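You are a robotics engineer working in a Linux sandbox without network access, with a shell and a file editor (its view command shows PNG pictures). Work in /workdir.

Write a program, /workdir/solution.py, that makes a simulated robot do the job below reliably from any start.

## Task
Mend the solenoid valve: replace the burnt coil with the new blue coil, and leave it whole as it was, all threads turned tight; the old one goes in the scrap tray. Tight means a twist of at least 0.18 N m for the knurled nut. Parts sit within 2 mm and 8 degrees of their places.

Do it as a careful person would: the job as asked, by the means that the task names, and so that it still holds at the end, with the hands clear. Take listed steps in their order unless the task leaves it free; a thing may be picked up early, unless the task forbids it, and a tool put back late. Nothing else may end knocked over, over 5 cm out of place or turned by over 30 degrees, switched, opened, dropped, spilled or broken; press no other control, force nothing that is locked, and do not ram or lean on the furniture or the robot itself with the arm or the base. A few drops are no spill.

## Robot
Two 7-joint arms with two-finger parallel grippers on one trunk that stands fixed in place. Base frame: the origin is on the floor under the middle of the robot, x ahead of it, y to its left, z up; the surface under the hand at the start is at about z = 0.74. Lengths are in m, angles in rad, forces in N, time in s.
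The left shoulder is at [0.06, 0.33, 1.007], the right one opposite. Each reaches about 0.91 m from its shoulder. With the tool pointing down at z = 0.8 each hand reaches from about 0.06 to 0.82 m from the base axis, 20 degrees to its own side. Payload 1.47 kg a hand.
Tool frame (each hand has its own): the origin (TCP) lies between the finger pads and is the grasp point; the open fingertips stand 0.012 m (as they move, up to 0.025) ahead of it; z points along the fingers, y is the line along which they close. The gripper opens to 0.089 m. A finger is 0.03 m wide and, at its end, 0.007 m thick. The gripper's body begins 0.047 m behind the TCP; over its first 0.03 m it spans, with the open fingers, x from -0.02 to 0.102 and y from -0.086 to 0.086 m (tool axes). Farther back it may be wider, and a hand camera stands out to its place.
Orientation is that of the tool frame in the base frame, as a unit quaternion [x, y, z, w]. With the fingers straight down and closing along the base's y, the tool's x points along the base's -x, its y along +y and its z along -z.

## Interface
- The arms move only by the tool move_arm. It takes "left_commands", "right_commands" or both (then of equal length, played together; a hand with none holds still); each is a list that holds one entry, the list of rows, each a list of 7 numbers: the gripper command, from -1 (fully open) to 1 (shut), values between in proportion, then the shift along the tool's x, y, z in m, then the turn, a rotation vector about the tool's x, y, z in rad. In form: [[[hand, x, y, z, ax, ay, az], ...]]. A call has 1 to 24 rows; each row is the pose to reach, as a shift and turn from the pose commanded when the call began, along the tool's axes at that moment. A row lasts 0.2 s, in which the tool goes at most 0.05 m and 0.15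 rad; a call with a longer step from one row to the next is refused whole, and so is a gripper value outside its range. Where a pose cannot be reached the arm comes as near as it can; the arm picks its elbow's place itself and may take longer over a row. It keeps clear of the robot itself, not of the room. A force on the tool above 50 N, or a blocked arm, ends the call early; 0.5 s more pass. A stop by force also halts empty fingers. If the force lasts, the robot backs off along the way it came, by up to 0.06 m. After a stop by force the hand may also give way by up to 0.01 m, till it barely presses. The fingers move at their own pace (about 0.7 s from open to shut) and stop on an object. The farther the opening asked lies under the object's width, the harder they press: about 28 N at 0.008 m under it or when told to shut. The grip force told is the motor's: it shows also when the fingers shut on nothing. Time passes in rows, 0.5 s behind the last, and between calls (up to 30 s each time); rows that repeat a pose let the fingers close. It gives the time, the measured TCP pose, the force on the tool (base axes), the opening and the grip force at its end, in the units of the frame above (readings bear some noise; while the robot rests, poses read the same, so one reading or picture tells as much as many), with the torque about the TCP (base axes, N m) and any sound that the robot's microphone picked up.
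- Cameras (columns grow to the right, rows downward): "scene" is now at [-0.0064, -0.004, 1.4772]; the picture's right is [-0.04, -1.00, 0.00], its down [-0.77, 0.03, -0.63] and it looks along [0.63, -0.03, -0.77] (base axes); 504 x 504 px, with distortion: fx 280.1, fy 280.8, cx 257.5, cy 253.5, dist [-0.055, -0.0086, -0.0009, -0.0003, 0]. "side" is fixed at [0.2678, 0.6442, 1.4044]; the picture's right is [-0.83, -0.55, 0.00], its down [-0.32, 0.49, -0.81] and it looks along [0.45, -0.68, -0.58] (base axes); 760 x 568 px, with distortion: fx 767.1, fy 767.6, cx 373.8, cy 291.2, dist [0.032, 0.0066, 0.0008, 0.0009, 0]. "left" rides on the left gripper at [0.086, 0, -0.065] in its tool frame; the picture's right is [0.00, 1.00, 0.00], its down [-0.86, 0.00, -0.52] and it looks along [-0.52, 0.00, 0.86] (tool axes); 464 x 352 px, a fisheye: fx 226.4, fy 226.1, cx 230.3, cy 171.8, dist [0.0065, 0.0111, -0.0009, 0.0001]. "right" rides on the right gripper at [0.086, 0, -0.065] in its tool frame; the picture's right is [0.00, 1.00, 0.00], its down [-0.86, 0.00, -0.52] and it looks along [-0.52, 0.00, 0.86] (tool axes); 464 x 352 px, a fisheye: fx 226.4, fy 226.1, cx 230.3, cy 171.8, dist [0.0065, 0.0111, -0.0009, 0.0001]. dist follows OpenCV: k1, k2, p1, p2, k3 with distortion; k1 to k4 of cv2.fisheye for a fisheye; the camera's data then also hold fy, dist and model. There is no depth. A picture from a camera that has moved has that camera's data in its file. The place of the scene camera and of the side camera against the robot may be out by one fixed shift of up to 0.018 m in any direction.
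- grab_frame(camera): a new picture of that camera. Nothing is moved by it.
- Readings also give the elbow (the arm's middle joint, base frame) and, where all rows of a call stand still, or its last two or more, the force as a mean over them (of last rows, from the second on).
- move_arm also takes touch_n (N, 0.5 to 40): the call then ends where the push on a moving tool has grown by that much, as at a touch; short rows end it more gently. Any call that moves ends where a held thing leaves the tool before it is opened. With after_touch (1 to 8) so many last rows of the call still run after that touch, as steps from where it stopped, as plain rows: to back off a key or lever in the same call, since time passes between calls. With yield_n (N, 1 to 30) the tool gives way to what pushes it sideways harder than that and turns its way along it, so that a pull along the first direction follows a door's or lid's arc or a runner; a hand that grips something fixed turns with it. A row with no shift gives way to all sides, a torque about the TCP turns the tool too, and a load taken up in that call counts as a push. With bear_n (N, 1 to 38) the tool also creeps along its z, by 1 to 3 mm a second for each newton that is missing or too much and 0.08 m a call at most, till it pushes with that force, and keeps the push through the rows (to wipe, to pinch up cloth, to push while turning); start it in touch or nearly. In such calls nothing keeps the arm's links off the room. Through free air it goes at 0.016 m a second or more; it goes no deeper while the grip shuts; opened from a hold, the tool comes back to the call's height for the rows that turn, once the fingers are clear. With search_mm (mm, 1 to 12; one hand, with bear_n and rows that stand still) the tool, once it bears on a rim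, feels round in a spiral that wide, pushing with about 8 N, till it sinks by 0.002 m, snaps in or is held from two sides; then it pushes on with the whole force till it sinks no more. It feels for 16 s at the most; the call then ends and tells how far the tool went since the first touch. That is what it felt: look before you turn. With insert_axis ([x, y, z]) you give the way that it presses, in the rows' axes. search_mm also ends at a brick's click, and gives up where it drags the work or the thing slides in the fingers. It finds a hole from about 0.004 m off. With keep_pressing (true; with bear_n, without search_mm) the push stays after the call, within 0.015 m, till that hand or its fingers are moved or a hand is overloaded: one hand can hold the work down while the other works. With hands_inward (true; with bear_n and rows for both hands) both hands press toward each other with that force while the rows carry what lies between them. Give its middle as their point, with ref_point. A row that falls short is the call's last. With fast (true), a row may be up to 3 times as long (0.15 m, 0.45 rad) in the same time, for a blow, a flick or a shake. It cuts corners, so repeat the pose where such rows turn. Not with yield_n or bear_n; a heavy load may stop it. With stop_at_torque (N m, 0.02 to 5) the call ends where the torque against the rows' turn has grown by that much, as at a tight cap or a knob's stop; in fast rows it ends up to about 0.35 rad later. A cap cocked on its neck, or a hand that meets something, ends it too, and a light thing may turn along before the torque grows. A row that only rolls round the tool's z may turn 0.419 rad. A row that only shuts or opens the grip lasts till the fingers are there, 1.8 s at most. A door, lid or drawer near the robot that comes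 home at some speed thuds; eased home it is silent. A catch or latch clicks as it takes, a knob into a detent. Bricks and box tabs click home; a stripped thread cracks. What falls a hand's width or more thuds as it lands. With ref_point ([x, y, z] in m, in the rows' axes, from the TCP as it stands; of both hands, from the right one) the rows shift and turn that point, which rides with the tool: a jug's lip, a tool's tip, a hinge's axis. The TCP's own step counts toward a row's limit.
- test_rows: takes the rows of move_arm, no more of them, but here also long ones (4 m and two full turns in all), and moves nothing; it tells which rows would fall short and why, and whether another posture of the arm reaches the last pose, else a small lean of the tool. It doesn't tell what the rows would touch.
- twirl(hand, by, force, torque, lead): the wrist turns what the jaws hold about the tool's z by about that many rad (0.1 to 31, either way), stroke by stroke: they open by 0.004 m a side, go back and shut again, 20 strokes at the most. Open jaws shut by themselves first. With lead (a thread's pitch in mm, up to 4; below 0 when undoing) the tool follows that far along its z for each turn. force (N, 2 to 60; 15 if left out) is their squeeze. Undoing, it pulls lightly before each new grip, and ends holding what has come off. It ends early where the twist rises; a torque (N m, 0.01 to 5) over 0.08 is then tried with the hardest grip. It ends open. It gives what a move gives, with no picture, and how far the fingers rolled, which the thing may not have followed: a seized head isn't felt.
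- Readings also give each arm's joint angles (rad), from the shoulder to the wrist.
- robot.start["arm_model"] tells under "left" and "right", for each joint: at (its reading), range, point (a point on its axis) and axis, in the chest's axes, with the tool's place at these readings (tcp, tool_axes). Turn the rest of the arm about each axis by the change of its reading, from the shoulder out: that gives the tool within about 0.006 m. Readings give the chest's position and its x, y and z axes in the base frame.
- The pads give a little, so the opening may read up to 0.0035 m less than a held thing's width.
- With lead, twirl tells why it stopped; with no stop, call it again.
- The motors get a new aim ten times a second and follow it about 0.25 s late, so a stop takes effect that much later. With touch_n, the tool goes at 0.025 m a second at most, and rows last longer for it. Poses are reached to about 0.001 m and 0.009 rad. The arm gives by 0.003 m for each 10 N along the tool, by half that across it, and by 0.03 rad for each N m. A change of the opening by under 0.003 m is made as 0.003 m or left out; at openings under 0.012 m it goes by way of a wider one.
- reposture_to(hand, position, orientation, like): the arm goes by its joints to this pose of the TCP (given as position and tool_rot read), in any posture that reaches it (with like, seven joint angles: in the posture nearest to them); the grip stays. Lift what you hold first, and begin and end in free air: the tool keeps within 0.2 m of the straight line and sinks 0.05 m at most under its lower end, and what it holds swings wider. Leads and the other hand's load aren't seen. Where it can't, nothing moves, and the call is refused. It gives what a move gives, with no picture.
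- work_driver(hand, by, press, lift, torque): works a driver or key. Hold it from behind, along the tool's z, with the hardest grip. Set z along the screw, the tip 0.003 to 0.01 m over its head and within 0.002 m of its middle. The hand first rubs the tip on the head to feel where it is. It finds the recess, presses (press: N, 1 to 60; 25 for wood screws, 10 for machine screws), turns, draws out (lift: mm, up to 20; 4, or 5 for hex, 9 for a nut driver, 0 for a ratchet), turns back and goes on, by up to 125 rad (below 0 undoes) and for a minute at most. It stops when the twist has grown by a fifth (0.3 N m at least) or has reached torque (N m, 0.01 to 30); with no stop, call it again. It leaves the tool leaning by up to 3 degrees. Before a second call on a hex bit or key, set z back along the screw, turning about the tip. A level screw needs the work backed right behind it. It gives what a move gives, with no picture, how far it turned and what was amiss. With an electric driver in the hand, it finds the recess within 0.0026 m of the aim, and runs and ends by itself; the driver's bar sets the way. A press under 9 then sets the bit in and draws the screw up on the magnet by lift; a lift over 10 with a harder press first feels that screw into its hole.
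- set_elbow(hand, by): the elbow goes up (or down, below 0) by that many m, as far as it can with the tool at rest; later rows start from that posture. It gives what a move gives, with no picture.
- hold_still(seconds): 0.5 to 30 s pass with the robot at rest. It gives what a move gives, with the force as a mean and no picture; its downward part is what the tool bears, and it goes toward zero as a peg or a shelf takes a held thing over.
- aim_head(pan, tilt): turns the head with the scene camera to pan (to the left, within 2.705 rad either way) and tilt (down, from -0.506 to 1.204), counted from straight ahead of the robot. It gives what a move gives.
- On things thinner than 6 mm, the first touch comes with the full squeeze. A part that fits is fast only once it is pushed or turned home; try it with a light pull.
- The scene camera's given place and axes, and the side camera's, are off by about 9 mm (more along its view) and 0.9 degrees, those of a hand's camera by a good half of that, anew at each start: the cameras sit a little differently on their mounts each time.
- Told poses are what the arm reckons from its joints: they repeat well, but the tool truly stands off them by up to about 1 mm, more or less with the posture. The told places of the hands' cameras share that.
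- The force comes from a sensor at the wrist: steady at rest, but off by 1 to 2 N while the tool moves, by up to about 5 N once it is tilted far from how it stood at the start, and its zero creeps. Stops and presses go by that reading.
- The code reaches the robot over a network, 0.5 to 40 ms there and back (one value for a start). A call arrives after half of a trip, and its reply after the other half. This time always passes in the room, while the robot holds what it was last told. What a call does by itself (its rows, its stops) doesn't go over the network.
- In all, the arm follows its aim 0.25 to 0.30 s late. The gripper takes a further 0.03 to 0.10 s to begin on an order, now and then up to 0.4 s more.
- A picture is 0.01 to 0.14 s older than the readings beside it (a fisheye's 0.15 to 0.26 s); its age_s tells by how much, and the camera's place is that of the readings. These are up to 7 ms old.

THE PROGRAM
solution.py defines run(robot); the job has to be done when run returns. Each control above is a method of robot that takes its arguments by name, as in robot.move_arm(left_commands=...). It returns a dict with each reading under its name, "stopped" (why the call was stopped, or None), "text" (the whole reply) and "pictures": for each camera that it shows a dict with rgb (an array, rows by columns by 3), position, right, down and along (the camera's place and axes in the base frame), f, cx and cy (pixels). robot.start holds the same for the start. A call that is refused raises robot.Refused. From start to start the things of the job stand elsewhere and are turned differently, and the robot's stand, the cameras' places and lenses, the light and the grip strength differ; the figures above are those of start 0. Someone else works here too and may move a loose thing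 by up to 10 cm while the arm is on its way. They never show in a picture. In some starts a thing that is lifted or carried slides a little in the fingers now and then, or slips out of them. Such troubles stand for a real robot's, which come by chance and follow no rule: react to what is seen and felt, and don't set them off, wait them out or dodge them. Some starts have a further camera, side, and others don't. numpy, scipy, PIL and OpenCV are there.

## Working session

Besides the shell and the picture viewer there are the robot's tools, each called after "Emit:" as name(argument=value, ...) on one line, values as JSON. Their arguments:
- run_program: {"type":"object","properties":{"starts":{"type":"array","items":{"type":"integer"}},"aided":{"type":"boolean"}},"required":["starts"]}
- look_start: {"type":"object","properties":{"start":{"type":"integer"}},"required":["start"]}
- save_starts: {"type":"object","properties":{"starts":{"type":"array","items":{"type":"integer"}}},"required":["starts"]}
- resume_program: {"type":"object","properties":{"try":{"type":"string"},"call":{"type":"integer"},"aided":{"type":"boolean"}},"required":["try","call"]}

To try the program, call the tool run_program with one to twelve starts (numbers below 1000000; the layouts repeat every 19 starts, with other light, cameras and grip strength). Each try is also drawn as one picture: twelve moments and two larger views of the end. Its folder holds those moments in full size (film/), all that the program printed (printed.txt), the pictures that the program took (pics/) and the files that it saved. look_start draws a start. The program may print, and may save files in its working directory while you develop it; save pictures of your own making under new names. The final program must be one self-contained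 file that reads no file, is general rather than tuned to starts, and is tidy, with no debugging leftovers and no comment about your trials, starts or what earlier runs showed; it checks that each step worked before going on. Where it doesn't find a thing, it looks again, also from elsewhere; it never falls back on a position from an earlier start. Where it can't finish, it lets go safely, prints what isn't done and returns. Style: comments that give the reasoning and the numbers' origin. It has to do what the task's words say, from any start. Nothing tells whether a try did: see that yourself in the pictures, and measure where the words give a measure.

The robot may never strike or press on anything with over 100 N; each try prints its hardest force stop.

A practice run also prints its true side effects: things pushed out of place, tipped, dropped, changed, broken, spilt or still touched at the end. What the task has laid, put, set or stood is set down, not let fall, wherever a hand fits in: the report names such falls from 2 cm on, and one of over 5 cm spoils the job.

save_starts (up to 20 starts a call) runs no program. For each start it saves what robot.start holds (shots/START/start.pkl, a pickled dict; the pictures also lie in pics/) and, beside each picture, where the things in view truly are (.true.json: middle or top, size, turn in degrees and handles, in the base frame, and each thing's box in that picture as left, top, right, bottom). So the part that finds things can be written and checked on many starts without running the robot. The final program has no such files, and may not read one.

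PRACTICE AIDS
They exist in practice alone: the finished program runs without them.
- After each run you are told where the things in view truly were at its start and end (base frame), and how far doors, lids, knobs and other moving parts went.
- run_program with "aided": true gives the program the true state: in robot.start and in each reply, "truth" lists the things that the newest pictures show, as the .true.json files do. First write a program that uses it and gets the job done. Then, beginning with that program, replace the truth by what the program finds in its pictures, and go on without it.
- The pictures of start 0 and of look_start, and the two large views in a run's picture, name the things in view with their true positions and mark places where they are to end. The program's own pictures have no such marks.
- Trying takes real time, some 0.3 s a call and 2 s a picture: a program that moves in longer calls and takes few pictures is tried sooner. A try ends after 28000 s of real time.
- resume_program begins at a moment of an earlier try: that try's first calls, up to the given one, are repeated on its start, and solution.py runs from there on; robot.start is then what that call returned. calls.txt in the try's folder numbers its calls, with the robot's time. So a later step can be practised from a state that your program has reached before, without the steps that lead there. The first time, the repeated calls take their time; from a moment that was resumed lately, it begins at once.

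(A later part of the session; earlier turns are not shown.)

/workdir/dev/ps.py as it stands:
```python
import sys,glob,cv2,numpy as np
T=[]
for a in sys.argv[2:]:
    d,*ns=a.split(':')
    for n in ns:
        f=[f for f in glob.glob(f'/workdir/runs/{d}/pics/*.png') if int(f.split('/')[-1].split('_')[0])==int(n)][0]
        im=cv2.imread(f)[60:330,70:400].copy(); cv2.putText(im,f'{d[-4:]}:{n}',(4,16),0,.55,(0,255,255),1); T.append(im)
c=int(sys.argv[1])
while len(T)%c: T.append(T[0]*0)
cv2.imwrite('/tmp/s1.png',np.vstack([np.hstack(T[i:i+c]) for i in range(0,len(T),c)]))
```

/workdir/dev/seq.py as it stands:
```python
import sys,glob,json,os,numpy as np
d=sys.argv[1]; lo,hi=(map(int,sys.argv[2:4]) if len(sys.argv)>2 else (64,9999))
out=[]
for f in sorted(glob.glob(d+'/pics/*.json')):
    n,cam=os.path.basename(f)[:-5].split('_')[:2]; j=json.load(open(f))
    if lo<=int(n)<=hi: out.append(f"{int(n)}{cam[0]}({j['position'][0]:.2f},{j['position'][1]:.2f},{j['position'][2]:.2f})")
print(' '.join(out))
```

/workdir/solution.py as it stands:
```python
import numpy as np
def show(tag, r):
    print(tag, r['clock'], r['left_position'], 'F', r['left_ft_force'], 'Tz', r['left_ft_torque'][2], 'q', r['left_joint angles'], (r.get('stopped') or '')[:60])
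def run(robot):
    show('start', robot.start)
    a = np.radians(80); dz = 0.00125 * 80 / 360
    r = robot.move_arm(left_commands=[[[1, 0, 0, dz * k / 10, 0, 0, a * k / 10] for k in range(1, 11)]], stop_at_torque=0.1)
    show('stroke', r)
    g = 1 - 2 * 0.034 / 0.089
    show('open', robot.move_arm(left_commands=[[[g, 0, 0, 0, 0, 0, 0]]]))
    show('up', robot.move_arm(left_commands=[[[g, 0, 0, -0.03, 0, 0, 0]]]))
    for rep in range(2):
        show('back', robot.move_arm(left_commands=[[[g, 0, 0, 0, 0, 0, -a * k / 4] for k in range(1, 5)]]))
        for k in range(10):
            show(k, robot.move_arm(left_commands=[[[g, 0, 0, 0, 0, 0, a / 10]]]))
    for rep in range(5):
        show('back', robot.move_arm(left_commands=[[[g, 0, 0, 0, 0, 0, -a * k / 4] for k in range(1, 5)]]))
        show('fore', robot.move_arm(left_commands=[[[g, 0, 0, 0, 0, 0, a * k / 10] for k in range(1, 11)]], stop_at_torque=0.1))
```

```bash
cd /workdir; cp old/final_054.py solution.py; md5sum solution.py; head -5 runs/058_start3043/printed.txt; python3 dev/seq.py runs/054_start3036; python3 dev/seq.py runs/054_start3042
```

```text
d03b60de5d2b9b4353f469dd347e267d  solution.py
start 1036.9 [0.5777, 0.1015, 0.8604] F [-1.3, -1.0, 0.4] Tz 0.04 q [0.274, 0.436, 0.159, 1.784, -0.077, 0.93, -0.401] 
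stroke 1039.4 [0.5782, 0.1015, 0.8601] F [-0.9, -0.5, 0.4] Tz 0.12 q [0.073, 0.464, 0.394, 1.777, -0.211, 0.946, -1.712] 
open 1040.3 [0.5782, 0.1016, 0.8601] F [-0.5, -0.3, 0.4] Tz 0.01 q [0.073, 0.464, 0.394, 1.777, -0.211, 0.946, -1.712] 
up 1041.0 [0.5777, 0.1019, 0.8899] F [-0.8, -0.1, 0.0] Tz 0.01 q [0.065, 0.424, 0.405, 1.745, -0.19, 1.016, -1.726] 
back 1042.4 [0.5781, 0.1008, 0.8901] F [-0.2, -0.4, 0.0] Tz 0.02 q [0.246, 0.401, 0.194, 1.747, -0.084, 1.005, -0.396] 
64r(0.64,0.19,0.96) 67r(0.59,0.07,0.96) 71r(0.63,0.10,1.02) 75r(0.55,0.23,1.02) 78r(0.49,0.20,0.96) 82s(-0.01,0.01,1.47) 83s(-0.01,0.01,1.47) 87l(0.59,-0.02,0.96) 91l(0.58,0.04,0.96) 237l(0.58,0.12,0.96) 427l(0.41,-0.00,1.02) 431l(0.60,-0.02,0.96) 435l(0.56,-0.06,0.89) 448l(0.56,-0.06,0.85) 452l(0.54,0.05,0.97) 472l(0.55,0.05,0.92) 475l(0.31,0.02,0.96) 479l(0.26,-0.01,0.85) 490l(0.26,-0.01,0.83) 494l(0.55,0.05,0.94) 505l(0.55,0.05,0.93) 508l(0.42,0.41,0.97) 513l(0.49,0.49,0.87) 526l(0.42,-0.01,1.02) 529l(0.39,0.34,1.02) 532l(0.52,0.40,1.02) 536l(0.47,0.53,1.02) 539l(0.33,0.50,1.02) 542l(0.36,0.55,0.92) 545l(0.49,0.58,0.92) 548l(0.55,0.45,0.92) 551l(0.42,0.38,0.92) 554l(0.45,0.46,0.96) 558l(0.52,0.54,0.87) 572l(0.52,0.54,0.84) 576l(0.66,0.16,0.95) 586l(0.66,0.17,0.96) 591l(0.42,0.19,0.96) 596l(0.40,0.14,0.87) 609l(0.40,0.14,0.83) 613l(0.63,0.06,0.95) 628l(0.58,0.04,0.96) 723l(0.43,0.27,0.96) 727l(0.44,0.20,0.86) 740l(0.44,0.20,0.83) 745l(0.63,0.13,0.95) 760l(0.58,0.12,0.96) 859l(0.58,0.04,0.96) 894l(0.58,0.12,0.96)
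64r(0.76,0.02,0.96) 67r(0.68,-0.08,0.96) 71r(0.72,-0.05,1.02) 75r(0.67,0.09,1.02) 78r(0.61,0.07,0.96) 82s(0.00,-0.02,1.49) 83s(0.00,-0.02,1.49) 87r(0.69,-0.14,0.96) 91r(0.68,0.07,0.96) 244l(0.68,-0.03,0.96) 434r(0.56,-0.22,1.02) 437r(0.58,0.03,1.02) 440r(0.70,0.07,1.03) 443r(0.76,-0.06,1.02) 446r(0.66,-0.13,1.02) 449r(0.66,-0.13,0.96) 452r(0.78,-0.05,0.96) 455r(0.71,0.07,0.96) 459r(0.58,0.03,0.96) 461r(0.58,0.03,0.96) 476r(0.56,-0.22,1.02) 480r(0.69,-0.14,0.97) 485r(0.70,-0.25,0.89) 498r(0.70,-0.25,0.85) 504r(0.63,0.05,0.97) 517r(0.62,0.05,0.92) 520r(0.45,-0.05,0.97) 524r(0.42,0.01,0.85) 535r(0.42,0.00,0.83) 539r(0.64,0.05,0.94) 549r(0.63,0.05,0.93) 554l(0.42,0.13,0.96) 558l(0.52,0.15,0.87) 572l(0.52,0.15,0.84) 576l(0.76,0.02,0.95) 586l(0.76,0.02,0.95) 592r(0.52,-0.04,0.96) 596r(0.49,0.00,0.87) 609r(0.49,0.00,0.83) 613r(0.62,0.05,0.95) 629r(0.68,0.07,0.96) 724l(0.52,0.07,0.96) 728l(0.49,0.02,0.86) 742l(0.49,0.02,0.83) 746l(0.73,-0.02,0.94) 758l(0.68,-0.03,0.96) 857r(0.68,0.07,0.96) 894l(0.68,-0.03,0.95)
```

```bash
cd /workdir; python3 dev/ps.py 4 054_start3036:508:513:526:542:554:558:572:576
```

```text
(no output)
```

View /tmp/s1.png

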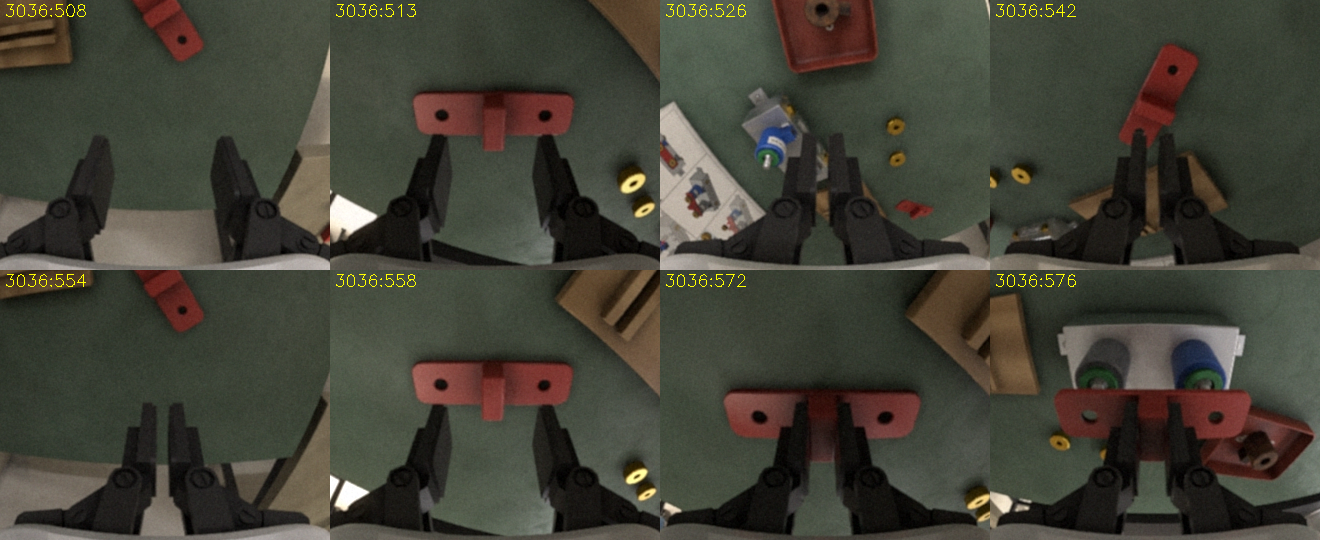

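Emit:
run_program(starts=[3045,3046,3047,3048,3049,3050,3051,3052,3053,3054,3055,3056], aided=false)

```text
start 3045: the program ran to its end; ended at 1741 s after 1188 calls; force stops 0; side effects: none; picture: runs/059_start3045/film.png
truly, at the start (base frame, m): grey coil middle [0.62, 0.201, 0.801], turned -90.0 degrees; blue coil middle [0.595, -0.007, 0.761], turned -45.0 degrees; clamp bridge middle [0.627, 0.165, 0.838], turned -90.0 degrees; knurled nut middle [0.627, 0.201, 0.84], turned -90.0 degrees; knurled nut middle [0.627, 0.129, 0.84], turned -90.0 degrees; burnt coil middle [0.62, 0.129, 0.801], turned -90.0 degrees; scrap tray inside top [0.429, -0.004, 0.744], turned 30.0 degrees; scrap tray middle [0.429, -0.004, 0.755], turned 30.0 degrees; ribbed parts board middle [0.627, 0.395, 0.75], turned -90.0 degrees
truly, at the end (base frame, m): grey coil middle [0.621, 0.201, 0.801], turned -90.0 degrees; blue coil middle [0.621, 0.129, 0.801], turned -90.0 degrees; clamp bridge middle [0.627, 0.166, 0.838], turned -91.0 degrees; knurled nut middle [0.627, 0.201, 0.84], turned 59.0 degrees; knurled nut middle [0.627, 0.129, 0.84], turned 9.0 degrees; burnt coil middle [0.421, -0.002, 0.765], turned -120.0 degrees; scrap tray inside top [0.429, -0.004, 0.744], turned 30.0 degrees; ribbed parts board middle [0.627, 0.395, 0.75], turned -90.0 degrees
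Trying again: the bridge slipped out of the fingers.
Trying again: the bridge could not be reached by the fingers.
Trying again: the bridge could not be reached by the fingers.
Trying again: the bridge could not be reached by the fingers.
Trying again: the bridge was missed by the fingers.
Trying again: the bridge could not be reached by the fingers.
Trying again: the bridge could not be reached by the fingers.
Trying again: the nut is no longer where it was seen.
The valve is mended.

start 3046: the program ran to its end; ended at 1206 s after 853 calls; force stops 0; side effects: none; picture: runs/059_start3046/film.png
truly, at the start (base frame, m): grey coil middle [0.67, 0.251, 0.801], turned -90.0 degrees; blue coil middle [0.765, 0.158, 0.761], turned 64.0 degrees; clamp bridge middle [0.677, 0.215, 0.838], turned -90.0 degrees; knurled nut middle [0.677, 0.251, 0.84], turned -90.0 degrees; knurled nut middle [0.677, 0.179, 0.84], turned -90.0 degrees; burnt coil middle [0.67, 0.179, 0.801], turned -90.0 degrees; scrap tray inside top [0.619, -0.003, 0.744], turned -88.0 degrees; scrap tray middle [0.619, -0.003, 0.755], turned -88.0 degrees
truly, at the end (base frame, m): grey coil middle [0.67, 0.251, 0.801], turned -90.0 degrees; blue coil middle [0.67, 0.179, 0.801], turned -90.0 degrees; clamp bridge middle [0.678, 0.216, 0.838], turned -90.0 degrees; knurled nut middle [0.677, 0.251, 0.84], turned -76.0 degrees; knurled nut middle [0.677, 0.179, 0.84], turned -30.0 degrees; burnt coil middle [0.615, -0.004, 0.765], turned -105.0 degrees; scrap tray inside top [0.619, -0.003, 0.744], turned -88.0 degrees; ribbed parts board middle [0.677, 0.445, 0.75], turned -90.0 degrees
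Trying again: the new coil is no longer where it was seen.
The valve is mended.

start 3047: the program ran to its end; ended at 1132 s after 806 calls; force stops 0; side effects: none; picture: runs/059_start3047/film.png
truly, at the start (base frame, m): grey coil middle [0.57, 0.201, 0.801], turned -90.0 degrees; blue coil middle [0.492, 0.072, 0.761], turned 110.0 degrees; clamp bridge middle [0.577, 0.165, 0.838], turned -90.0 degrees; knurled nut middle [0.577, 0.201, 0.84], turned -90.0 degrees; knurled nut middle [0.577, 0.129, 0.84], turned -90.0 degrees; burnt coil middle [0.57, 0.129, 0.801], turned -90.0 degrees; scrap tray inside top [0.527, -0.166, 0.744], turned -86.0 degrees; scrap tray middle [0.527, -0.166, 0.755], turned -86.0 degrees
truly, at the end (base frame, m): grey coil middle [0.57, 0.201, 0.801], turned -90.0 degrees; blue coil middle [0.571, 0.129, 0.801], turned -89.0 degrees; clamp bridge middle [0.578, 0.165, 0.838], turned -90.0 degrees; knurled nut middle [0.577, 0.201, 0.84], turned -76.0 degrees; knurled nut middle [0.577, 0.129, 0.84], turned -38.0 degrees; burnt coil middle [0.521, -0.16, 0.765], turned -120.0 degrees; scrap tray inside top [0.527, -0.166, 0.744], turned -86.0 degrees; ribbed parts board middle [0.577, 0.395, 0.75], turned -90.0 degrees; scrap tray middle [0.527, -0.166, 0.755], turned -86.0 degrees; valve leaflet middle [0.791, 0.276, 0.873], turned -90.0 degrees
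The valve is mended.

start 3048: the program ran to its end; ended at 1144 s after 832 calls; force stops 0; side effects: none; picture: runs/059_start3048/film.png
truly, at the start (base frame, m): grey coil middle [0.62, 0.101, 0.801], turned -90.0 degrees; blue coil middle [0.47, -0.091, 0.761], turned -86.0 degrees; clamp bridge middle [0.627, 0.065, 0.838], turned -90.0 degrees; knurled nut middle [0.627, 0.101, 0.84], turned -90.0 degrees; knurled nut middle [0.627, 0.029, 0.84], turned -90.0 degrees; burnt coil middle [0.62, 0.029, 0.801], turned -90.0 degrees; scrap tray inside top [0.638, -0.23, 0.744], turned -67.0 degrees; ribbed parts board middle [0.627, 0.295, 0.75], turned -90.0 degrees; scrap tray middle [0.638, -0.23, 0.755], turned -67.0 degrees
truly, at the end (base frame, m): grey coil middle [0.62, 0.101, 0.801], turned -90.0 degrees; blue coil middle [0.621, 0.029, 0.801], turned -91.0 degrees; clamp bridge middle [0.628, 0.065, 0.838], turned -90.0 degrees; knurled nut middle [0.627, 0.101, 0.84], turned -39.0 degrees; knurled nut middle [0.627, 0.029, 0.84], turned -6.0 degrees; burnt coil middle [0.633, -0.232, 0.765], turned -104.0 degrees; scrap tray inside top [0.638, -0.23, 0.744], turned -67.0 degrees; ribbed parts board middle [0.627, 0.295, 0.75], turned -90.0 degrees; scrap tray middle [0.638, -0.23, 0.755], turned -67.0 degrees
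The valve is mended.

start 3049: the program ran to its end; ended at 1210 s after 851 calls; force stops 0; side effects: none; picture: runs/059_start3049/film.png
truly, at the start (base frame, m): grey coil middle [0.62, 0.201, 0.801], turned -90.0 degrees; blue coil middle [0.504, 0.099, 0.761], turned -88.0 degrees; clamp bridge middle [0.627, 0.165, 0.838], turned -90.0 degrees; knurled nut middle [0.627, 0.201, 0.84], turned -90.0 degrees; knurled nut middle [0.627, 0.129, 0.84], turned -90.0 degrees; burnt coil middle [0.62, 0.129, 0.801], turned -90.0 degrees; scrap tray inside top [0.627, -0.179, 0.744], turned -83.0 degrees; ribbed parts board middle [0.627, 0.395, 0.75], turned -90.0 degrees; scrap tray middle [0.627, -0.179, 0.755], turned -83.0 degrees
truly, at the end (base frame, m): grey coil middle [0.62, 0.201, 0.801], turned -90.0 degrees; blue coil middle [0.62, 0.13, 0.801], turned -89.0 degrees; clamp bridge middle [0.627, 0.165, 0.838], turned -90.0 degrees; knurled nut middle [0.627, 0.201, 0.84], turned 3.0 degrees; knurled nut middle [0.627, 0.129, 0.84], turned -27.0 degrees; burnt coil middle [0.613, -0.178, 0.765], turned -120.0 degrees; scrap tray inside top [0.627, -0.179, 0.744], turned -83.0 degrees; ribbed parts board middle [0.627, 0.395, 0.75], turned -90.0 degrees; scrap tray middle [0.627, -0.179, 0.755], turned -83.0 degrees
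The valve is mended.

start 3050: the program ran to its end; ended at 1233 s after 855 calls; force stops 0; side effects: none; picture: runs/059_start3050/film.png
truly, at the start (base frame, m): grey coil middle [0.57, 0.151, 0.801], turned -90.0 degrees; blue coil middle [0.643, 0.084, 0.761], turned -20.0 degrees; clamp bridge middle [0.577, 0.115, 0.838], turned -90.0 degrees; knurled nut middle [0.577, 0.151, 0.84], turned -90.0 degrees; knurled nut middle [0.577, 0.079, 0.84], turned -90.0 degrees; burnt coil middle [0.57, 0.079, 0.801], turned -90.0 degrees; scrap tray inside top [0.606, -0.179, 0.744], turned 144.0 degrees; scrap tray middle [0.606, -0.179, 0.755], turned 144.0 degrees; ribbed parts board middle [0.577, 0.345, 0.75], turned -90.0 degrees
truly, at the end (base frame, m): grey coil middle [0.57, 0.151, 0.801], turned -90.0 degrees; blue coil middle [0.571, 0.079, 0.801], turned -91.0 degrees; clamp bridge middle [0.578, 0.115, 0.838], turned -90.0 degrees; knurled nut middle [0.577, 0.151, 0.84], turned -44.0 degrees; knurled nut middle [0.577, 0.079, 0.84], turned 11.0 degrees; burnt coil middle [0.605, -0.179, 0.765], turned -120.0 degrees; scrap tray inside top [0.606, -0.179, 0.744], turned 144.0 degrees; ribbed parts board middle [0.577, 0.345, 0.75], turned -90.0 degrees; scrap tray middle [0.606, -0.179, 0.755], turned 144.0 degrees
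Trying again: the nut is no longer where it was seen.
The valve is mended.

start 3051: the program ran to its end; ended at 1148 s after 821 calls; force stops 0; side effects: none; picture: runs/059_start3051/film.png
truly, at the start (base frame, m): grey coil middle [0.67, 0.151, 0.801], turned -90.0 degrees; blue coil middle [0.523, 0.003, 0.761], turned 133.0 degrees; clamp bridge middle [0.677, 0.115, 0.838], turned -90.0 degrees; knurled nut middle [0.677, 0.151, 0.84], turned -90.0 degrees; knurled nut middle [0.677, 0.079, 0.84], turned -90.0 degrees; burnt coil middle [0.67, 0.079, 0.801], turned -90.0 degrees; scrap tray inside top [0.572, -0.163, 0.744], turned -55.0 degrees; scrap tray middle [0.572, -0.163, 0.755], turned -55.0 degrees
truly, at the end (base frame, m): grey coil middle [0.67, 0.151, 0.801], turned -90.0 degrees; blue coil middle [0.67, 0.079, 0.801], turned -91.0 degrees; clamp bridge middle [0.678, 0.115, 0.838], turned -90.0 degrees; knurled nut middle [0.677, 0.151, 0.84], turned -52.0 degrees; knurled nut middle [0.677, 0.079, 0.84], turned 49.0 degrees; burnt coil middle [0.566, -0.161, 0.765], turned -120.0 degrees; scrap tray inside top [0.572, -0.163, 0.744], turned -55.0 degrees; scrap tray middle [0.572, -0.163, 0.755], turned -55.0 degrees; ribbed parts board middle [0.677, 0.345, 0.75], turned -90.0 degrees
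The valve is mended.

start 3052: the program ran to its end; ended at 1219 s after 879 calls; force stops 0; side effects: none; picture: runs/059_start3052/film.png
truly, at the start (base frame, m): grey coil middle [0.57, 0.201, 0.801], turned -90.0 degrees; blue coil middle [0.668, 0.144, 0.761], turned -76.0 degrees; clamp bridge middle [0.577, 0.165, 0.838], turned -90.0 degrees; knurled nut middle [0.577, 0.201, 0.84], turned -90.0 degrees; knurled nut middle [0.577, 0.129, 0.84], turned -90.0 degrees; burnt coil middle [0.57, 0.129, 0.801], turned -90.0 degrees; scrap tray inside top [0.46, -0.022, 0.744], turned -56.0 degrees; scrap tray middle [0.46, -0.022, 0.755], turned -56.0 degrees; ribbed parts board middle [0.577, 0.395, 0.75], turned -90.0 degrees
truly, at the end (base frame, m): grey coil middle [0.57, 0.201, 0.801], turned -90.0 degrees; blue coil middle [0.57, 0.129, 0.801], turned -88.0 degrees; clamp bridge middle [0.578, 0.164, 0.838], turned -90.0 degrees; knurled nut middle [0.577, 0.201, 0.84], turned -38.0 degrees; knurled nut middle [0.577, 0.129, 0.84], turned 84.0 degrees; burnt coil middle [0.459, -0.025, 0.765], turned -120.0 degrees; scrap tray inside top [0.46, -0.022, 0.744], turned -56.0 degrees; ribbed parts board middle [0.577, 0.395, 0.75], turned -90.0 degrees
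Trying again: the nut slipped out of the fingers.
The valve is mended.

start 3053: the program ran to its end; ended at 1143 s after 815 calls; force stops 0; side effects: none; picture: runs/059_start3053/film.png
truly, at the start (base frame, m): grey coil middle [0.62, 0.251, 0.801], turned -90.0 degrees; blue coil middle [0.689, 0.129, 0.761], turned 160.0 degrees; clamp bridge middle [0.627, 0.215, 0.838], turned -90.0 degrees; knurled nut middle [0.627, 0.251, 0.84], turned -90.0 degrees; knurled nut middle [0.627, 0.179, 0.84], turned -90.0 degrees; burnt coil middle [0.62, 0.179, 0.801], turned -90.0 degrees; scrap tray inside top [0.584, -0.07, 0.744], turned -52.0 degrees; scrap tray middle [0.584, -0.07, 0.755], turned -52.0 degrees; ribbed parts board middle [0.627, 0.445, 0.75], turned -90.0 degrees
truly, at the end (base frame, m): grey coil middle [0.62, 0.251, 0.801], turned -90.0 degrees; blue coil middle [0.62, 0.179, 0.801], turned -90.0 degrees; clamp bridge middle [0.627, 0.215, 0.838], turned -90.0 degrees; knurled nut middle [0.627, 0.251, 0.84], turned -55.0 degrees; knurled nut middle [0.627, 0.179, 0.84], turned -33.0 degrees; burnt coil middle [0.578, -0.071, 0.765], turned -120.0 degrees; scrap tray inside top [0.584, -0.07, 0.744], turned -52.0 degrees; ribbed parts board middle [0.627, 0.445, 0.75], turned -90.0 degrees; scrap tray middle [0.584, -0.07, 0.755], turned -52.0 degrees
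The valve is mended.

start 3054: the program ran to its end; ended at 1279 s after 903 calls; force stops 0; side effects: none; picture: runs/059_start3054/film.png
truly, at the start (base frame, m): grey coil middle [0.57, 0.151, 0.801], turned -90.0 degrees; blue coil middle [0.698, -0.036, 0.761], turned 155.0 degrees; clamp bridge middle [0.577, 0.115, 0.838], turned -90.0 degrees; knurled nut middle [0.577, 0.151, 0.84], turned -90.0 degrees; knurled nut middle [0.577, 0.079, 0.84], turned -90.0 degrees; burnt coil middle [0.57, 0.079, 0.801], turned -90.0 degrees; scrap tray inside top [0.618, -0.178, 0.744], turned -88.0 degrees
truly, at the end (base frame, m): grey coil middle [0.57, 0.151, 0.801], turned -90.0 degrees; blue coil middle [0.57, 0.079, 0.801], turned -91.0 degrees; clamp bridge middle [0.577, 0.115, 0.838], turned -90.0 degrees; knurled nut middle [0.577, 0.151, 0.84], turned -39.0 degrees; knurled nut middle [0.577, 0.079, 0.84], turned 6.0 degrees; burnt coil middle [0.615, -0.177, 0.765], turned -120.0 degrees; scrap tray inside top [0.618, -0.178, 0.744], turned -88.0 degrees; ribbed parts board middle [0.577, 0.345, 0.75], turned -90.0 degrees; scrap tray middle [0.618, -0.178, 0.755], turned -88.0 degrees
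Trying again: the nut slipped out of the fingers.
The valve is mended.

start 3055: the program ran to its end; ended at 1141 s after 823 calls; force stops 0; side effects: none; picture: runs/059_start3055/film.png
truly, at the start (base frame, m): grey coil middle [0.57, 0.201, 0.801], turned -90.0 degrees; blue coil middle [0.614, 0.003, 0.761], turned -108.0 degrees; clamp bridge middle [0.577, 0.165, 0.838], turned -90.0 degrees; knurled nut middle [0.577, 0.201, 0.84], turned -90.0 degrees; knurled nut middle [0.577, 0.129, 0.84], turned -90.0 degrees; burnt coil middle [0.57, 0.129, 0.801], turned -90.0 degrees; scrap tray inside top [0.433, 0.013, 0.744], turned 71.0 degrees; scrap tray middle [0.433, 0.013, 0.755], turned 71.0 degrees; ribbed parts board middle [0.577, 0.395, 0.75], turned -90.0 degrees
truly, at the end (base frame, m): grey coil middle [0.57, 0.201, 0.801], turned -90.0 degrees; blue coil middle [0.57, 0.13, 0.801], turned -89.0 degrees; clamp bridge middle [0.577, 0.165, 0.838], turned -90.0 degrees; knurled nut middle [0.577, 0.201, 0.84], turned -56.0 degrees; knurled nut middle [0.577, 0.129, 0.84], turned 52.0 degrees; burnt coil middle [0.43, 0.013, 0.765], turned -120.0 degrees; scrap tray inside top [0.433, 0.013, 0.744], turned 71.0 degrees; ribbed parts board middle [0.577, 0.395, 0.75], turned -90.0 degrees
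The valve is mended.

start 3056: the program ran to its end; ended at 1128 s after 807 calls; force stops 0; side effects: none; picture: runs/059_start3056/film.png
truly, at the start (base frame, m): grey coil middle [0.67, 0.251, 0.801], turned -90.0 degrees; blue coil middle [0.665, 0.058, 0.761], turned 102.0 degrees; clamp bridge middle [0.677, 0.215, 0.838], turned -90.0 degrees; knurled nut middle [0.677, 0.251, 0.84], turned -90.0 degrees; knurled nut middle [0.677, 0.179, 0.84], turned -90.0 degrees; burnt coil middle [0.67, 0.179, 0.801], turned -90.0 degrees; scrap tray inside top [0.617, -0.091, 0.744], turned -101.0 degrees; scrap tray middle [0.617, -0.091, 0.755], turned -101.0 degrees
truly, at the end (base frame, m): grey coil middle [0.67, 0.251, 0.801], turned -90.0 degrees; blue coil middle [0.67, 0.179, 0.801], turned -88.0 degrees; clamp bridge middle [0.678, 0.216, 0.838], turned -90.0 degrees; knurled nut middle [0.677, 0.251, 0.84], turned -47.0 degrees; knurled nut middle [0.677, 0.179, 0.84], turned 54.0 degrees; burnt coil middle [0.612, -0.093, 0.765], turned -105.0 degrees; scrap tray inside top [0.617, -0.091, 0.744], turned -101.0 degrees; ribbed parts board middle [0.677, 0.445, 0.75], turned -90.0 degrees; scrap tray middle [0.617, -0.091, 0.755], turned -101.0 degrees
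The valve is mended.
```

```bash
cd /workdir; python3 dev/seq.py runs/059_start3045; sed -n 262,292p src/c_job.py
```

```text
66r(0.61,0.05,0.96) 70r(0.65,0.08,1.02) 74r(0.57,0.20,1.02) 77r(0.51,0.18,0.96) 81s(-0.01,0.01,1.47) 82s(-0.01,0.01,1.47) 85r(0.58,0.02,0.96) 93l(0.63,0.04,0.95) 1008l(0.49,0.25,0.96) 1012l(0.48,0.20,0.86) 1019r(0.42,0.02,1.03) 1025l(0.41,0.20,1.02) 1028l(0.55,0.20,1.02) 1031l(0.57,0.34,1.02) 1034l(0.43,0.38,1.02) 1037l(0.50,0.37,0.92) 1040l(0.64,0.33,0.92) 1043l(0.62,0.19,0.92) 1046l(0.48,0.19,0.92) 1049l(0.54,0.25,0.96) 1053l(0.51,0.20,0.86) 1066l(0.51,0.20,0.83) 1070l(0.68,0.14,0.95) 1086l(0.63,0.12,0.96) 1187l(0.63,0.04,0.96) 1218l(0.63,0.12,0.96) 239l(0.63,0.12,0.96) 432l(0.41,-0.02,1.02) 435l(0.58,-0.02,0.96) 439l(0.60,-0.09,0.89) 452l(0.60,-0.09,0.85) 457l(0.57,0.07,0.97) 467l(0.57,0.07,0.92) 470l(0.44,0.12,0.96) 474l(0.42,0.07,0.85) 486l(0.42,0.06,0.83) 490l(0.60,0.05,0.94) 500l(0.61,0.05,0.93) 503l(0.44,0.37,0.96) 508l(0.52,0.43,0.87) 521l(0.52,0.43,0.84) 530r(0.42,0.02,1.02) 536l(0.54,0.10,1.02) 539l(0.68,0.08,1.02) 542l(0.72,0.21,1.02) 545l(0.59,0.27,1.02) 548l(0.43,0.31,0.92) 551l(0.56,0.25,0.92) 554l(0.52,0.12,0.92) 557l(0.38,0.14,0.92) 572r(0.41,0.02,1.02) 577l(0.37,0.15,1.02) 580l(0.51,0.12,1.02) 583l(0.55,0.26,1.02) 587l(0.42,0.31,1.02) 590l(0.42,0.31,0.92) 593l(0.56,0.26,0.92) 596l(0.52,0.12,0.92) 599l(0.38,0.15,0.92) 614r(0.42,0.02,1.02) 619l(0.37,0.15,1.02) 622l(0.51,0.12,1.02) 625l(0.55,0.26,1.02) 628l(0.43,0.31,1.02) 631l(0.43,0.31,0.92) 634l(0.56,0.26,0.92) 637l(0.52,0.12,0.92) 640l(0.38,0.15,0.92) 655r(0.42,0.02,1.02) 660l(0.37,0.15,1.02) 663l(0.51,0.12,1.02) 666l(0.55,0.26,1.02) 669l(0.43,0.31,1.02) 672l(0.42,0.31,0.92) 675l(0.56,0.26,0.92) 679l(0.52,0.12,0.92) 682l(0.38,0.15,0.92) 700r(0.41,0.01,1.02) 705l(0.37,0.15,1.02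) 709l(0.52,0.12,1.02) 712l(0.56,0.26,1.02) 715l(0.42,0.31,1.02) 718l(0.43,0.31,0.92) 721l(0.56,0.26,0.92) 724l(0.52,0.12,0.92) 727l(0.38,0.15,0.92) 741r(0.42,0.02,1.02) 747l(0.38,0.15,1.02) 750l(0.51,0.12,1.02) 753l(0.55,0.26,1.02) 756l(0.42,0.31,1.02) 759l(0.42,0.31,0.92) 762l(0.56,0.26,0.92) 765l(0.51,0.12,0.92) 768l(0.38,0.15,0.92) 783r(0.42,0.02,1.02) 788l(0.38,0.15,1.02) 791l(0.52,0.12,1.02) 794l(0.56,0.26,1.02) 797l(0.43,0.31,1.02) 800l(0.43,0.31,0.92) 803l(0.56,0.26,0.92) 806l(0.52,0.12,0.92) 809l(0.38,0.15,0.92) 836l(0.51,-0.17,0.96) 840l(0.55,-0.23,0.87) 851l(0.55,-0.23,0.84) 856l(0.71,0.17,0.95) 867l(0.71,0.17,0.95) 870l(0.46,0.18,0.96) 873l(0.41,0.18,0.96) 877l(0.39,0.12,0.86) 890l(0.39,0.12,0.83) 894l(0.69,0.06,0.94) 910l(0.63,0.04,0.96)

    def recover(self, thing):
        """Sees to it that a lost part stands on the table again, unless it is where it belongs."""
        self.find_tray(self.nearest(self.tray[0]))  # it may have been moved, and a part may lie against it
        for _ in range(6):
            self.search(thing)
            arm = self.nearest(thing.foot)
            # On its stem a part is half hidden and may seem to lie any way up, so only its middle counts.
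            over_seat = apart(thing.middle, self.seat(arm, thing)[0]) < 0.005
            support = self.table + self.heights(thing)[cells(thing.middle)]  # the table, or what it has fallen on
            standing = thing.upright and abs(thing.foot[2] - support) < 0.005  # the search is good to that
            if standing:
                thing.stand(at_height(thing.foot, support), thing.yaw)
            if thing is self.old_coil and self.in_tray(thing) or standing and support == self.table:
                thing.lost = False
            elif not (over_seat and self.check_seat(arm, thing)):
                self.shift(thing)
            if not thing.lost:
                return
        raise Stuck(f'the {thing.name} could not be stood upright')

    def fetch(self, thing, arms, goal=None, goal_yaw=None):
        """Takes an upright part with one of these arms so that it can be put at goal.

        What none of them reaches both here and there is first stood between the two arms.
        """
        for _ in range(3):
            if not thing.seated:
                in_reach = arms[0].stretch(thing.foot + 0.1 * UP) < REACH
                self.locate(thing, arms[0] if in_reach else self.nearest(thing.foot))
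            grasp = self.plan(thing, arms, goal, goal_yaw)
```

View /workdir/runs/059_start3045/film.png

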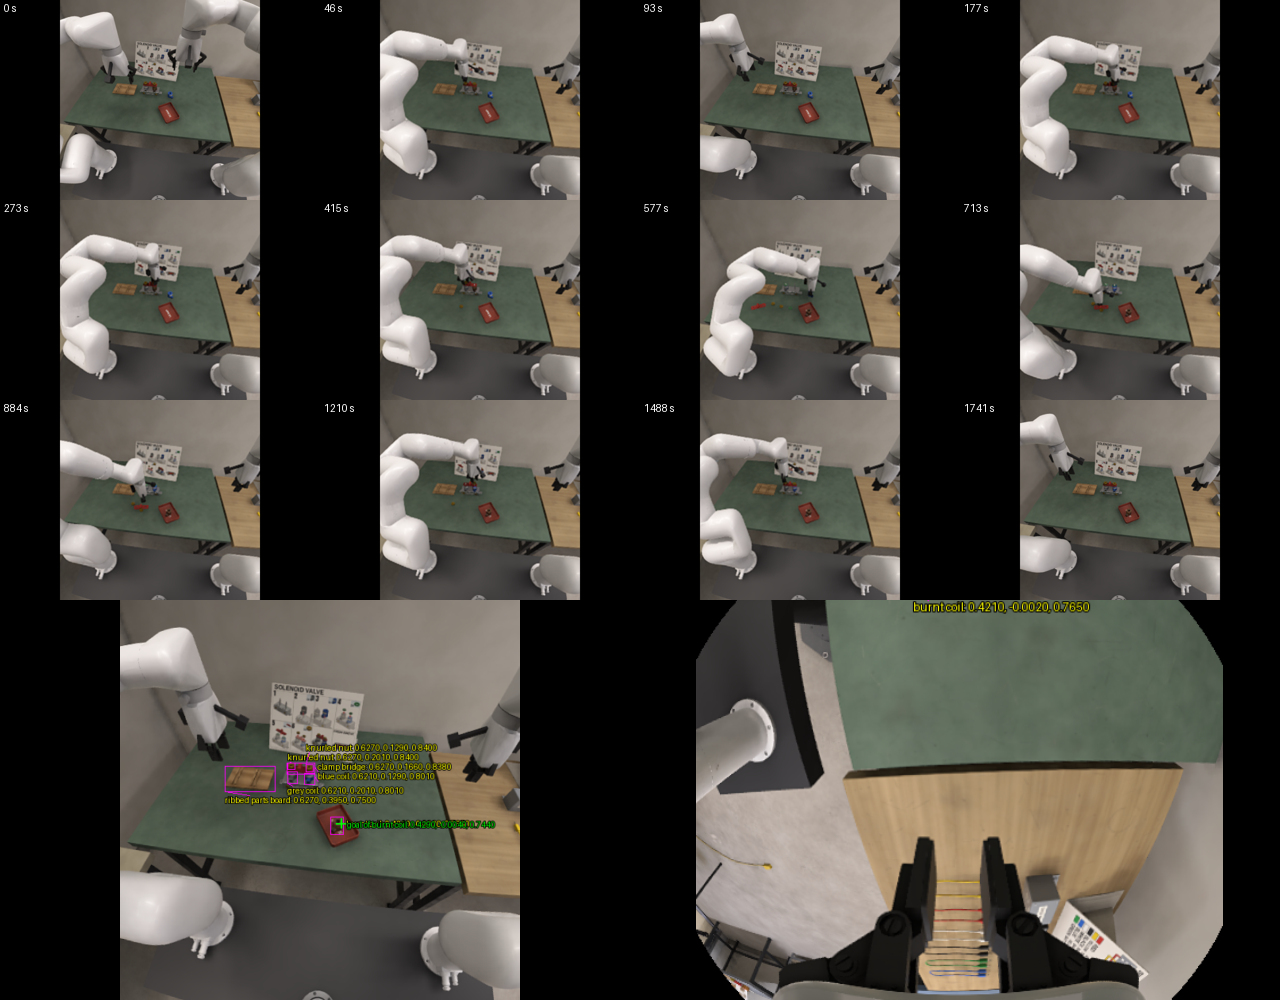

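```bash
cd /workdir; python3 dev/ps.py 4 059_start3045:521:536:548:551:554:557:590:593:596:599:800:803:806:809:836:840; grep -n "def search" -A75 src/c_bench.py; grep -n "def find_pose" -B2 -A70 src/a_vision.py
```

```text
375:    def search(self, thing):
376-        """Finds a lost part and how it lies: first round where it was lost, then all over the table."""
377-        for place in (thing.foot, *LOOKOUTS):
378-            place = at_height(place, self.table)
379-            for middle in self.blobs(thing, self.look_round(thing, place, 0.22), place)[:3]:
380-                shots = self.look_round(thing, middle, middle[2] - self.table + 0.1)
381-                overlap, foot, axes = thing.part.find_pose(shots, middle)
382-                if overlap > 0.55:  # a part in full view has 0.85; the rest allows for a third being hidden
383-                    thing.foot, thing.axes = foot, axes
384-                    return self.tell_sides(thing, shots)
385-        raise Stuck(f'the {thing.name} was not found')
386-
387-    def tell_sides(self, thing, shots):
388-        """A flat nut or ring has the same outline either way up, and on red a nut may even seem to
389-        lie on its side. For the ring it does not matter; of the nut, the edges tell how it lies.
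390-
391-        Upright, its top's edges fit with a quality of 0.4 or more, three times as well as its
392-        underside's. Upside down, both fit alike, at 0.2 or more. On its side, neither reaches 0.1.
393-        """
394-        if thing.part is RING and thing.axes[2, 2] < 0 or thing.part is NUT and thing.axes[2, 2] < -0.8:
395-            thing.turn_over()
396-        if thing.part is NUT:
397-            top, underside = (part.measure_all_round(shots, thing.middle - NUT.face / 2 * UP)
398-                              for part in (NUT, UPTURNED_NUT))
399-            if top.quality > max(2 * underside.quality, 0.15):
400-                thing.stand(top.foot, 0.0)
401-            elif underside.quality > 0.15:
402-                thing.foot, thing.axes = underside.foot + NUT.face * UP, np.diag([1.0, -1.0, -1.0])
325-        return Sighting(foot, 0.0, sum(found.quality for _, found in seen) / len(shots))
326-
327:    def find_pose(self, shots, middle):
328-        """Any pose near middle, by how well the part covers its colour in all shots: (overlap, foot, axes)."""
329-        windows, centres = [], []  # cut-outs of 96 pixels, of which the part fills two thirds
330-        for shot in shots:
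331-            zoom = 32 * np.linalg.norm(middle - shot.position) / (shot.lens['f'] * (self.radius + 0.004))
332-            origin = 48 - zoom * shot.pixels(middle)
333-            cut = np.c_[zoom * np.eye(2), origin]
334-            rgb, shown = (cv2.warpAffine(image, cut, (96, 96)) for image in (shot.rgb, shot.open))
335-            mask = ndimage.binary_fill_holes(ndimage.binary_closing(shot.matches(rgb, self.colour), iterations=2))
336-            windows.append((shot, zoom, origin, mask, shown))
337-            if mask.any():
338-                centres.append((shot, (np.array(ndimage.center_of_mass(mask))[::-1] - origin) / zoom))
339-        if len(centres) > 1:
340-            middle = triangulate(centres, middle)
341-
342-        def pose(change, seed):  # a shift, a turn about z and, if given, about y and x; a unit is 1 mm or 0.05 rad
343-            axes = Rotation.from_rotvec(0.05 * np.r_[change[3:], 0, 0][2::-1]).as_matrix() @ seed
344-            return middle + 0.001 * change[:3] - axes @ self.middle, axes
345-
346-        def misfit(change, seed):
347-            (foot, axes), overlaps = pose(change, seed), []
348-            for shot, zoom, origin, mask, shown in windows:
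349-                drawn = np.zeros((96, 96), np.uint8)
350-                for solid in self.solids:
351-                    corners = np.int32(16 * (zoom * shot.pixels(foot + solid @ axes.T) + origin))
352-                    cv2.fillConvexPoly(drawn, cv2.convexHull(corners), 1, shift=4)
353-                overlaps.append(np.sum(mask & drawn) / max(np.sum(mask | drawn & shown), 1))
354-            return 1 - np.mean(overlaps)
355-
356-        def improve(change, seed, rounds):
357-            options = dict(initial_simplex=change + np.vstack([0 * change, 4 * np.eye(len(change))]), maxfev=rounds)
358-            found = minimize(misfit, change, (seed,), 'Nelder-Mead', options=options)
359-            return found.fun, found.x, seed
360-
361-        # It most likely lies square, on any of its six sides. A slant has to fit clearly better.
362-        square = []
363-        for quarters in (0, 0, 0), (2, 0, 0), (1, 0, 0), (-1, 0, 0), (0, 1, 0), (0, -1, 0):
364-            face = Rotation.from_rotvec(PI / 2 * np.array(quarters)).as_matrix()
365-            seeds = sorted((spin(yaw) @ face for yaw in ALL_ROUND), key=lambda seed: misfit(np.zeros(4), seed))
366-            square += [improve(np.zeros(4), seed, 120) for seed in seeds[:2]]
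367-        square.sort(key=lambda fit: fit[0])
368-        slanted = [improve(np.r_[change, 0, 0], seed, 300) for _, change, seed in square[:6]]
369-        least, change, seed = min(square + slanted, key=lambda fit: fit[0] + 0.04 * (len(fit[1]) > 4))
370-        return 1 - least, *pose(change, seed)
371-
372-
373-def coil(colour):
374-    """A coil is 39 mm across, less the chamfer of its top; its connector points along its own x."""
375-    edges = [rim(0.0184, 0.042), rim(-0.0074, 0.042),
376-             side((0.021, -0.008), (0.031, -0.008), 0.019, 0.017, 12),
377-             side((0.031, 0.008), (0.021, 0.008), 0.019, 0.017, 12),
378-             side((0.0325, -0.006), (0.0325, 0.006), 0.019, 0.017, 8)]
379-    solids = [cylinder(0.0195, (0, 0.042)), box((0.018, 0.0325), (-0.008, 0.008), (0.002, 0.019))]
380-    round_the_wall = [((0, 0, z), None, 0.039) for z in (0.021, 0.031, 0.011)]
381-    by_the_ends = [((0, 0, 0.021), (0, 0, 1), 0.042)]
382-    return Part(colour, edges, solids, period=2 * PI, tips=0.024, grips=round_the_wall + by_the_ends)
383-
384-
385-def bridge():
386-    """Its plate is 112 by 34 mm; the handle hides the middle of the long sides. It is glossy: seen
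387-    against the light, its log(red / green) falls to 0.2, which is 0.4 of the least for red."""
388-    half = [rim(-0.005, 0.005, x=STEM_GAP / 2),
389-            side((0.018, -0.017), (0.048, -0.017), 0.005, 0.005, 12),
390-            side((0.056, -0.009), (0.056, 0.009), 0.005, 0.005, 12),
391-            side((0.048, 0.017), (0.018, 0.017), 0.005, 0.005, 12)]
392-    edges = half + [rows * [-1, -1, 1, -1, -1, 1, 1] for rows in half]
393-    solids = [box((-0.056, 0.056), (-0.017, 0.017), (0, 0.005)), box((-0.007, 0.007), (-0.017, 0.017), (0.005, 0.023))]
394-    by_the_handle = [((0, y, 0.016), (1, 0, 0), 0.014) for y in (0, -0.01, 0.01)]
395-    across_the_plate = [((x, 0, 0.0025), (0, 1, 0), 0.034) for x in (0, -0.035, 0.035)]
396-    return Part('red', edges, solids, period=PI, tips=0.008, grips=by_the_handle + across_the_plate, palest=0.4)
397-
```

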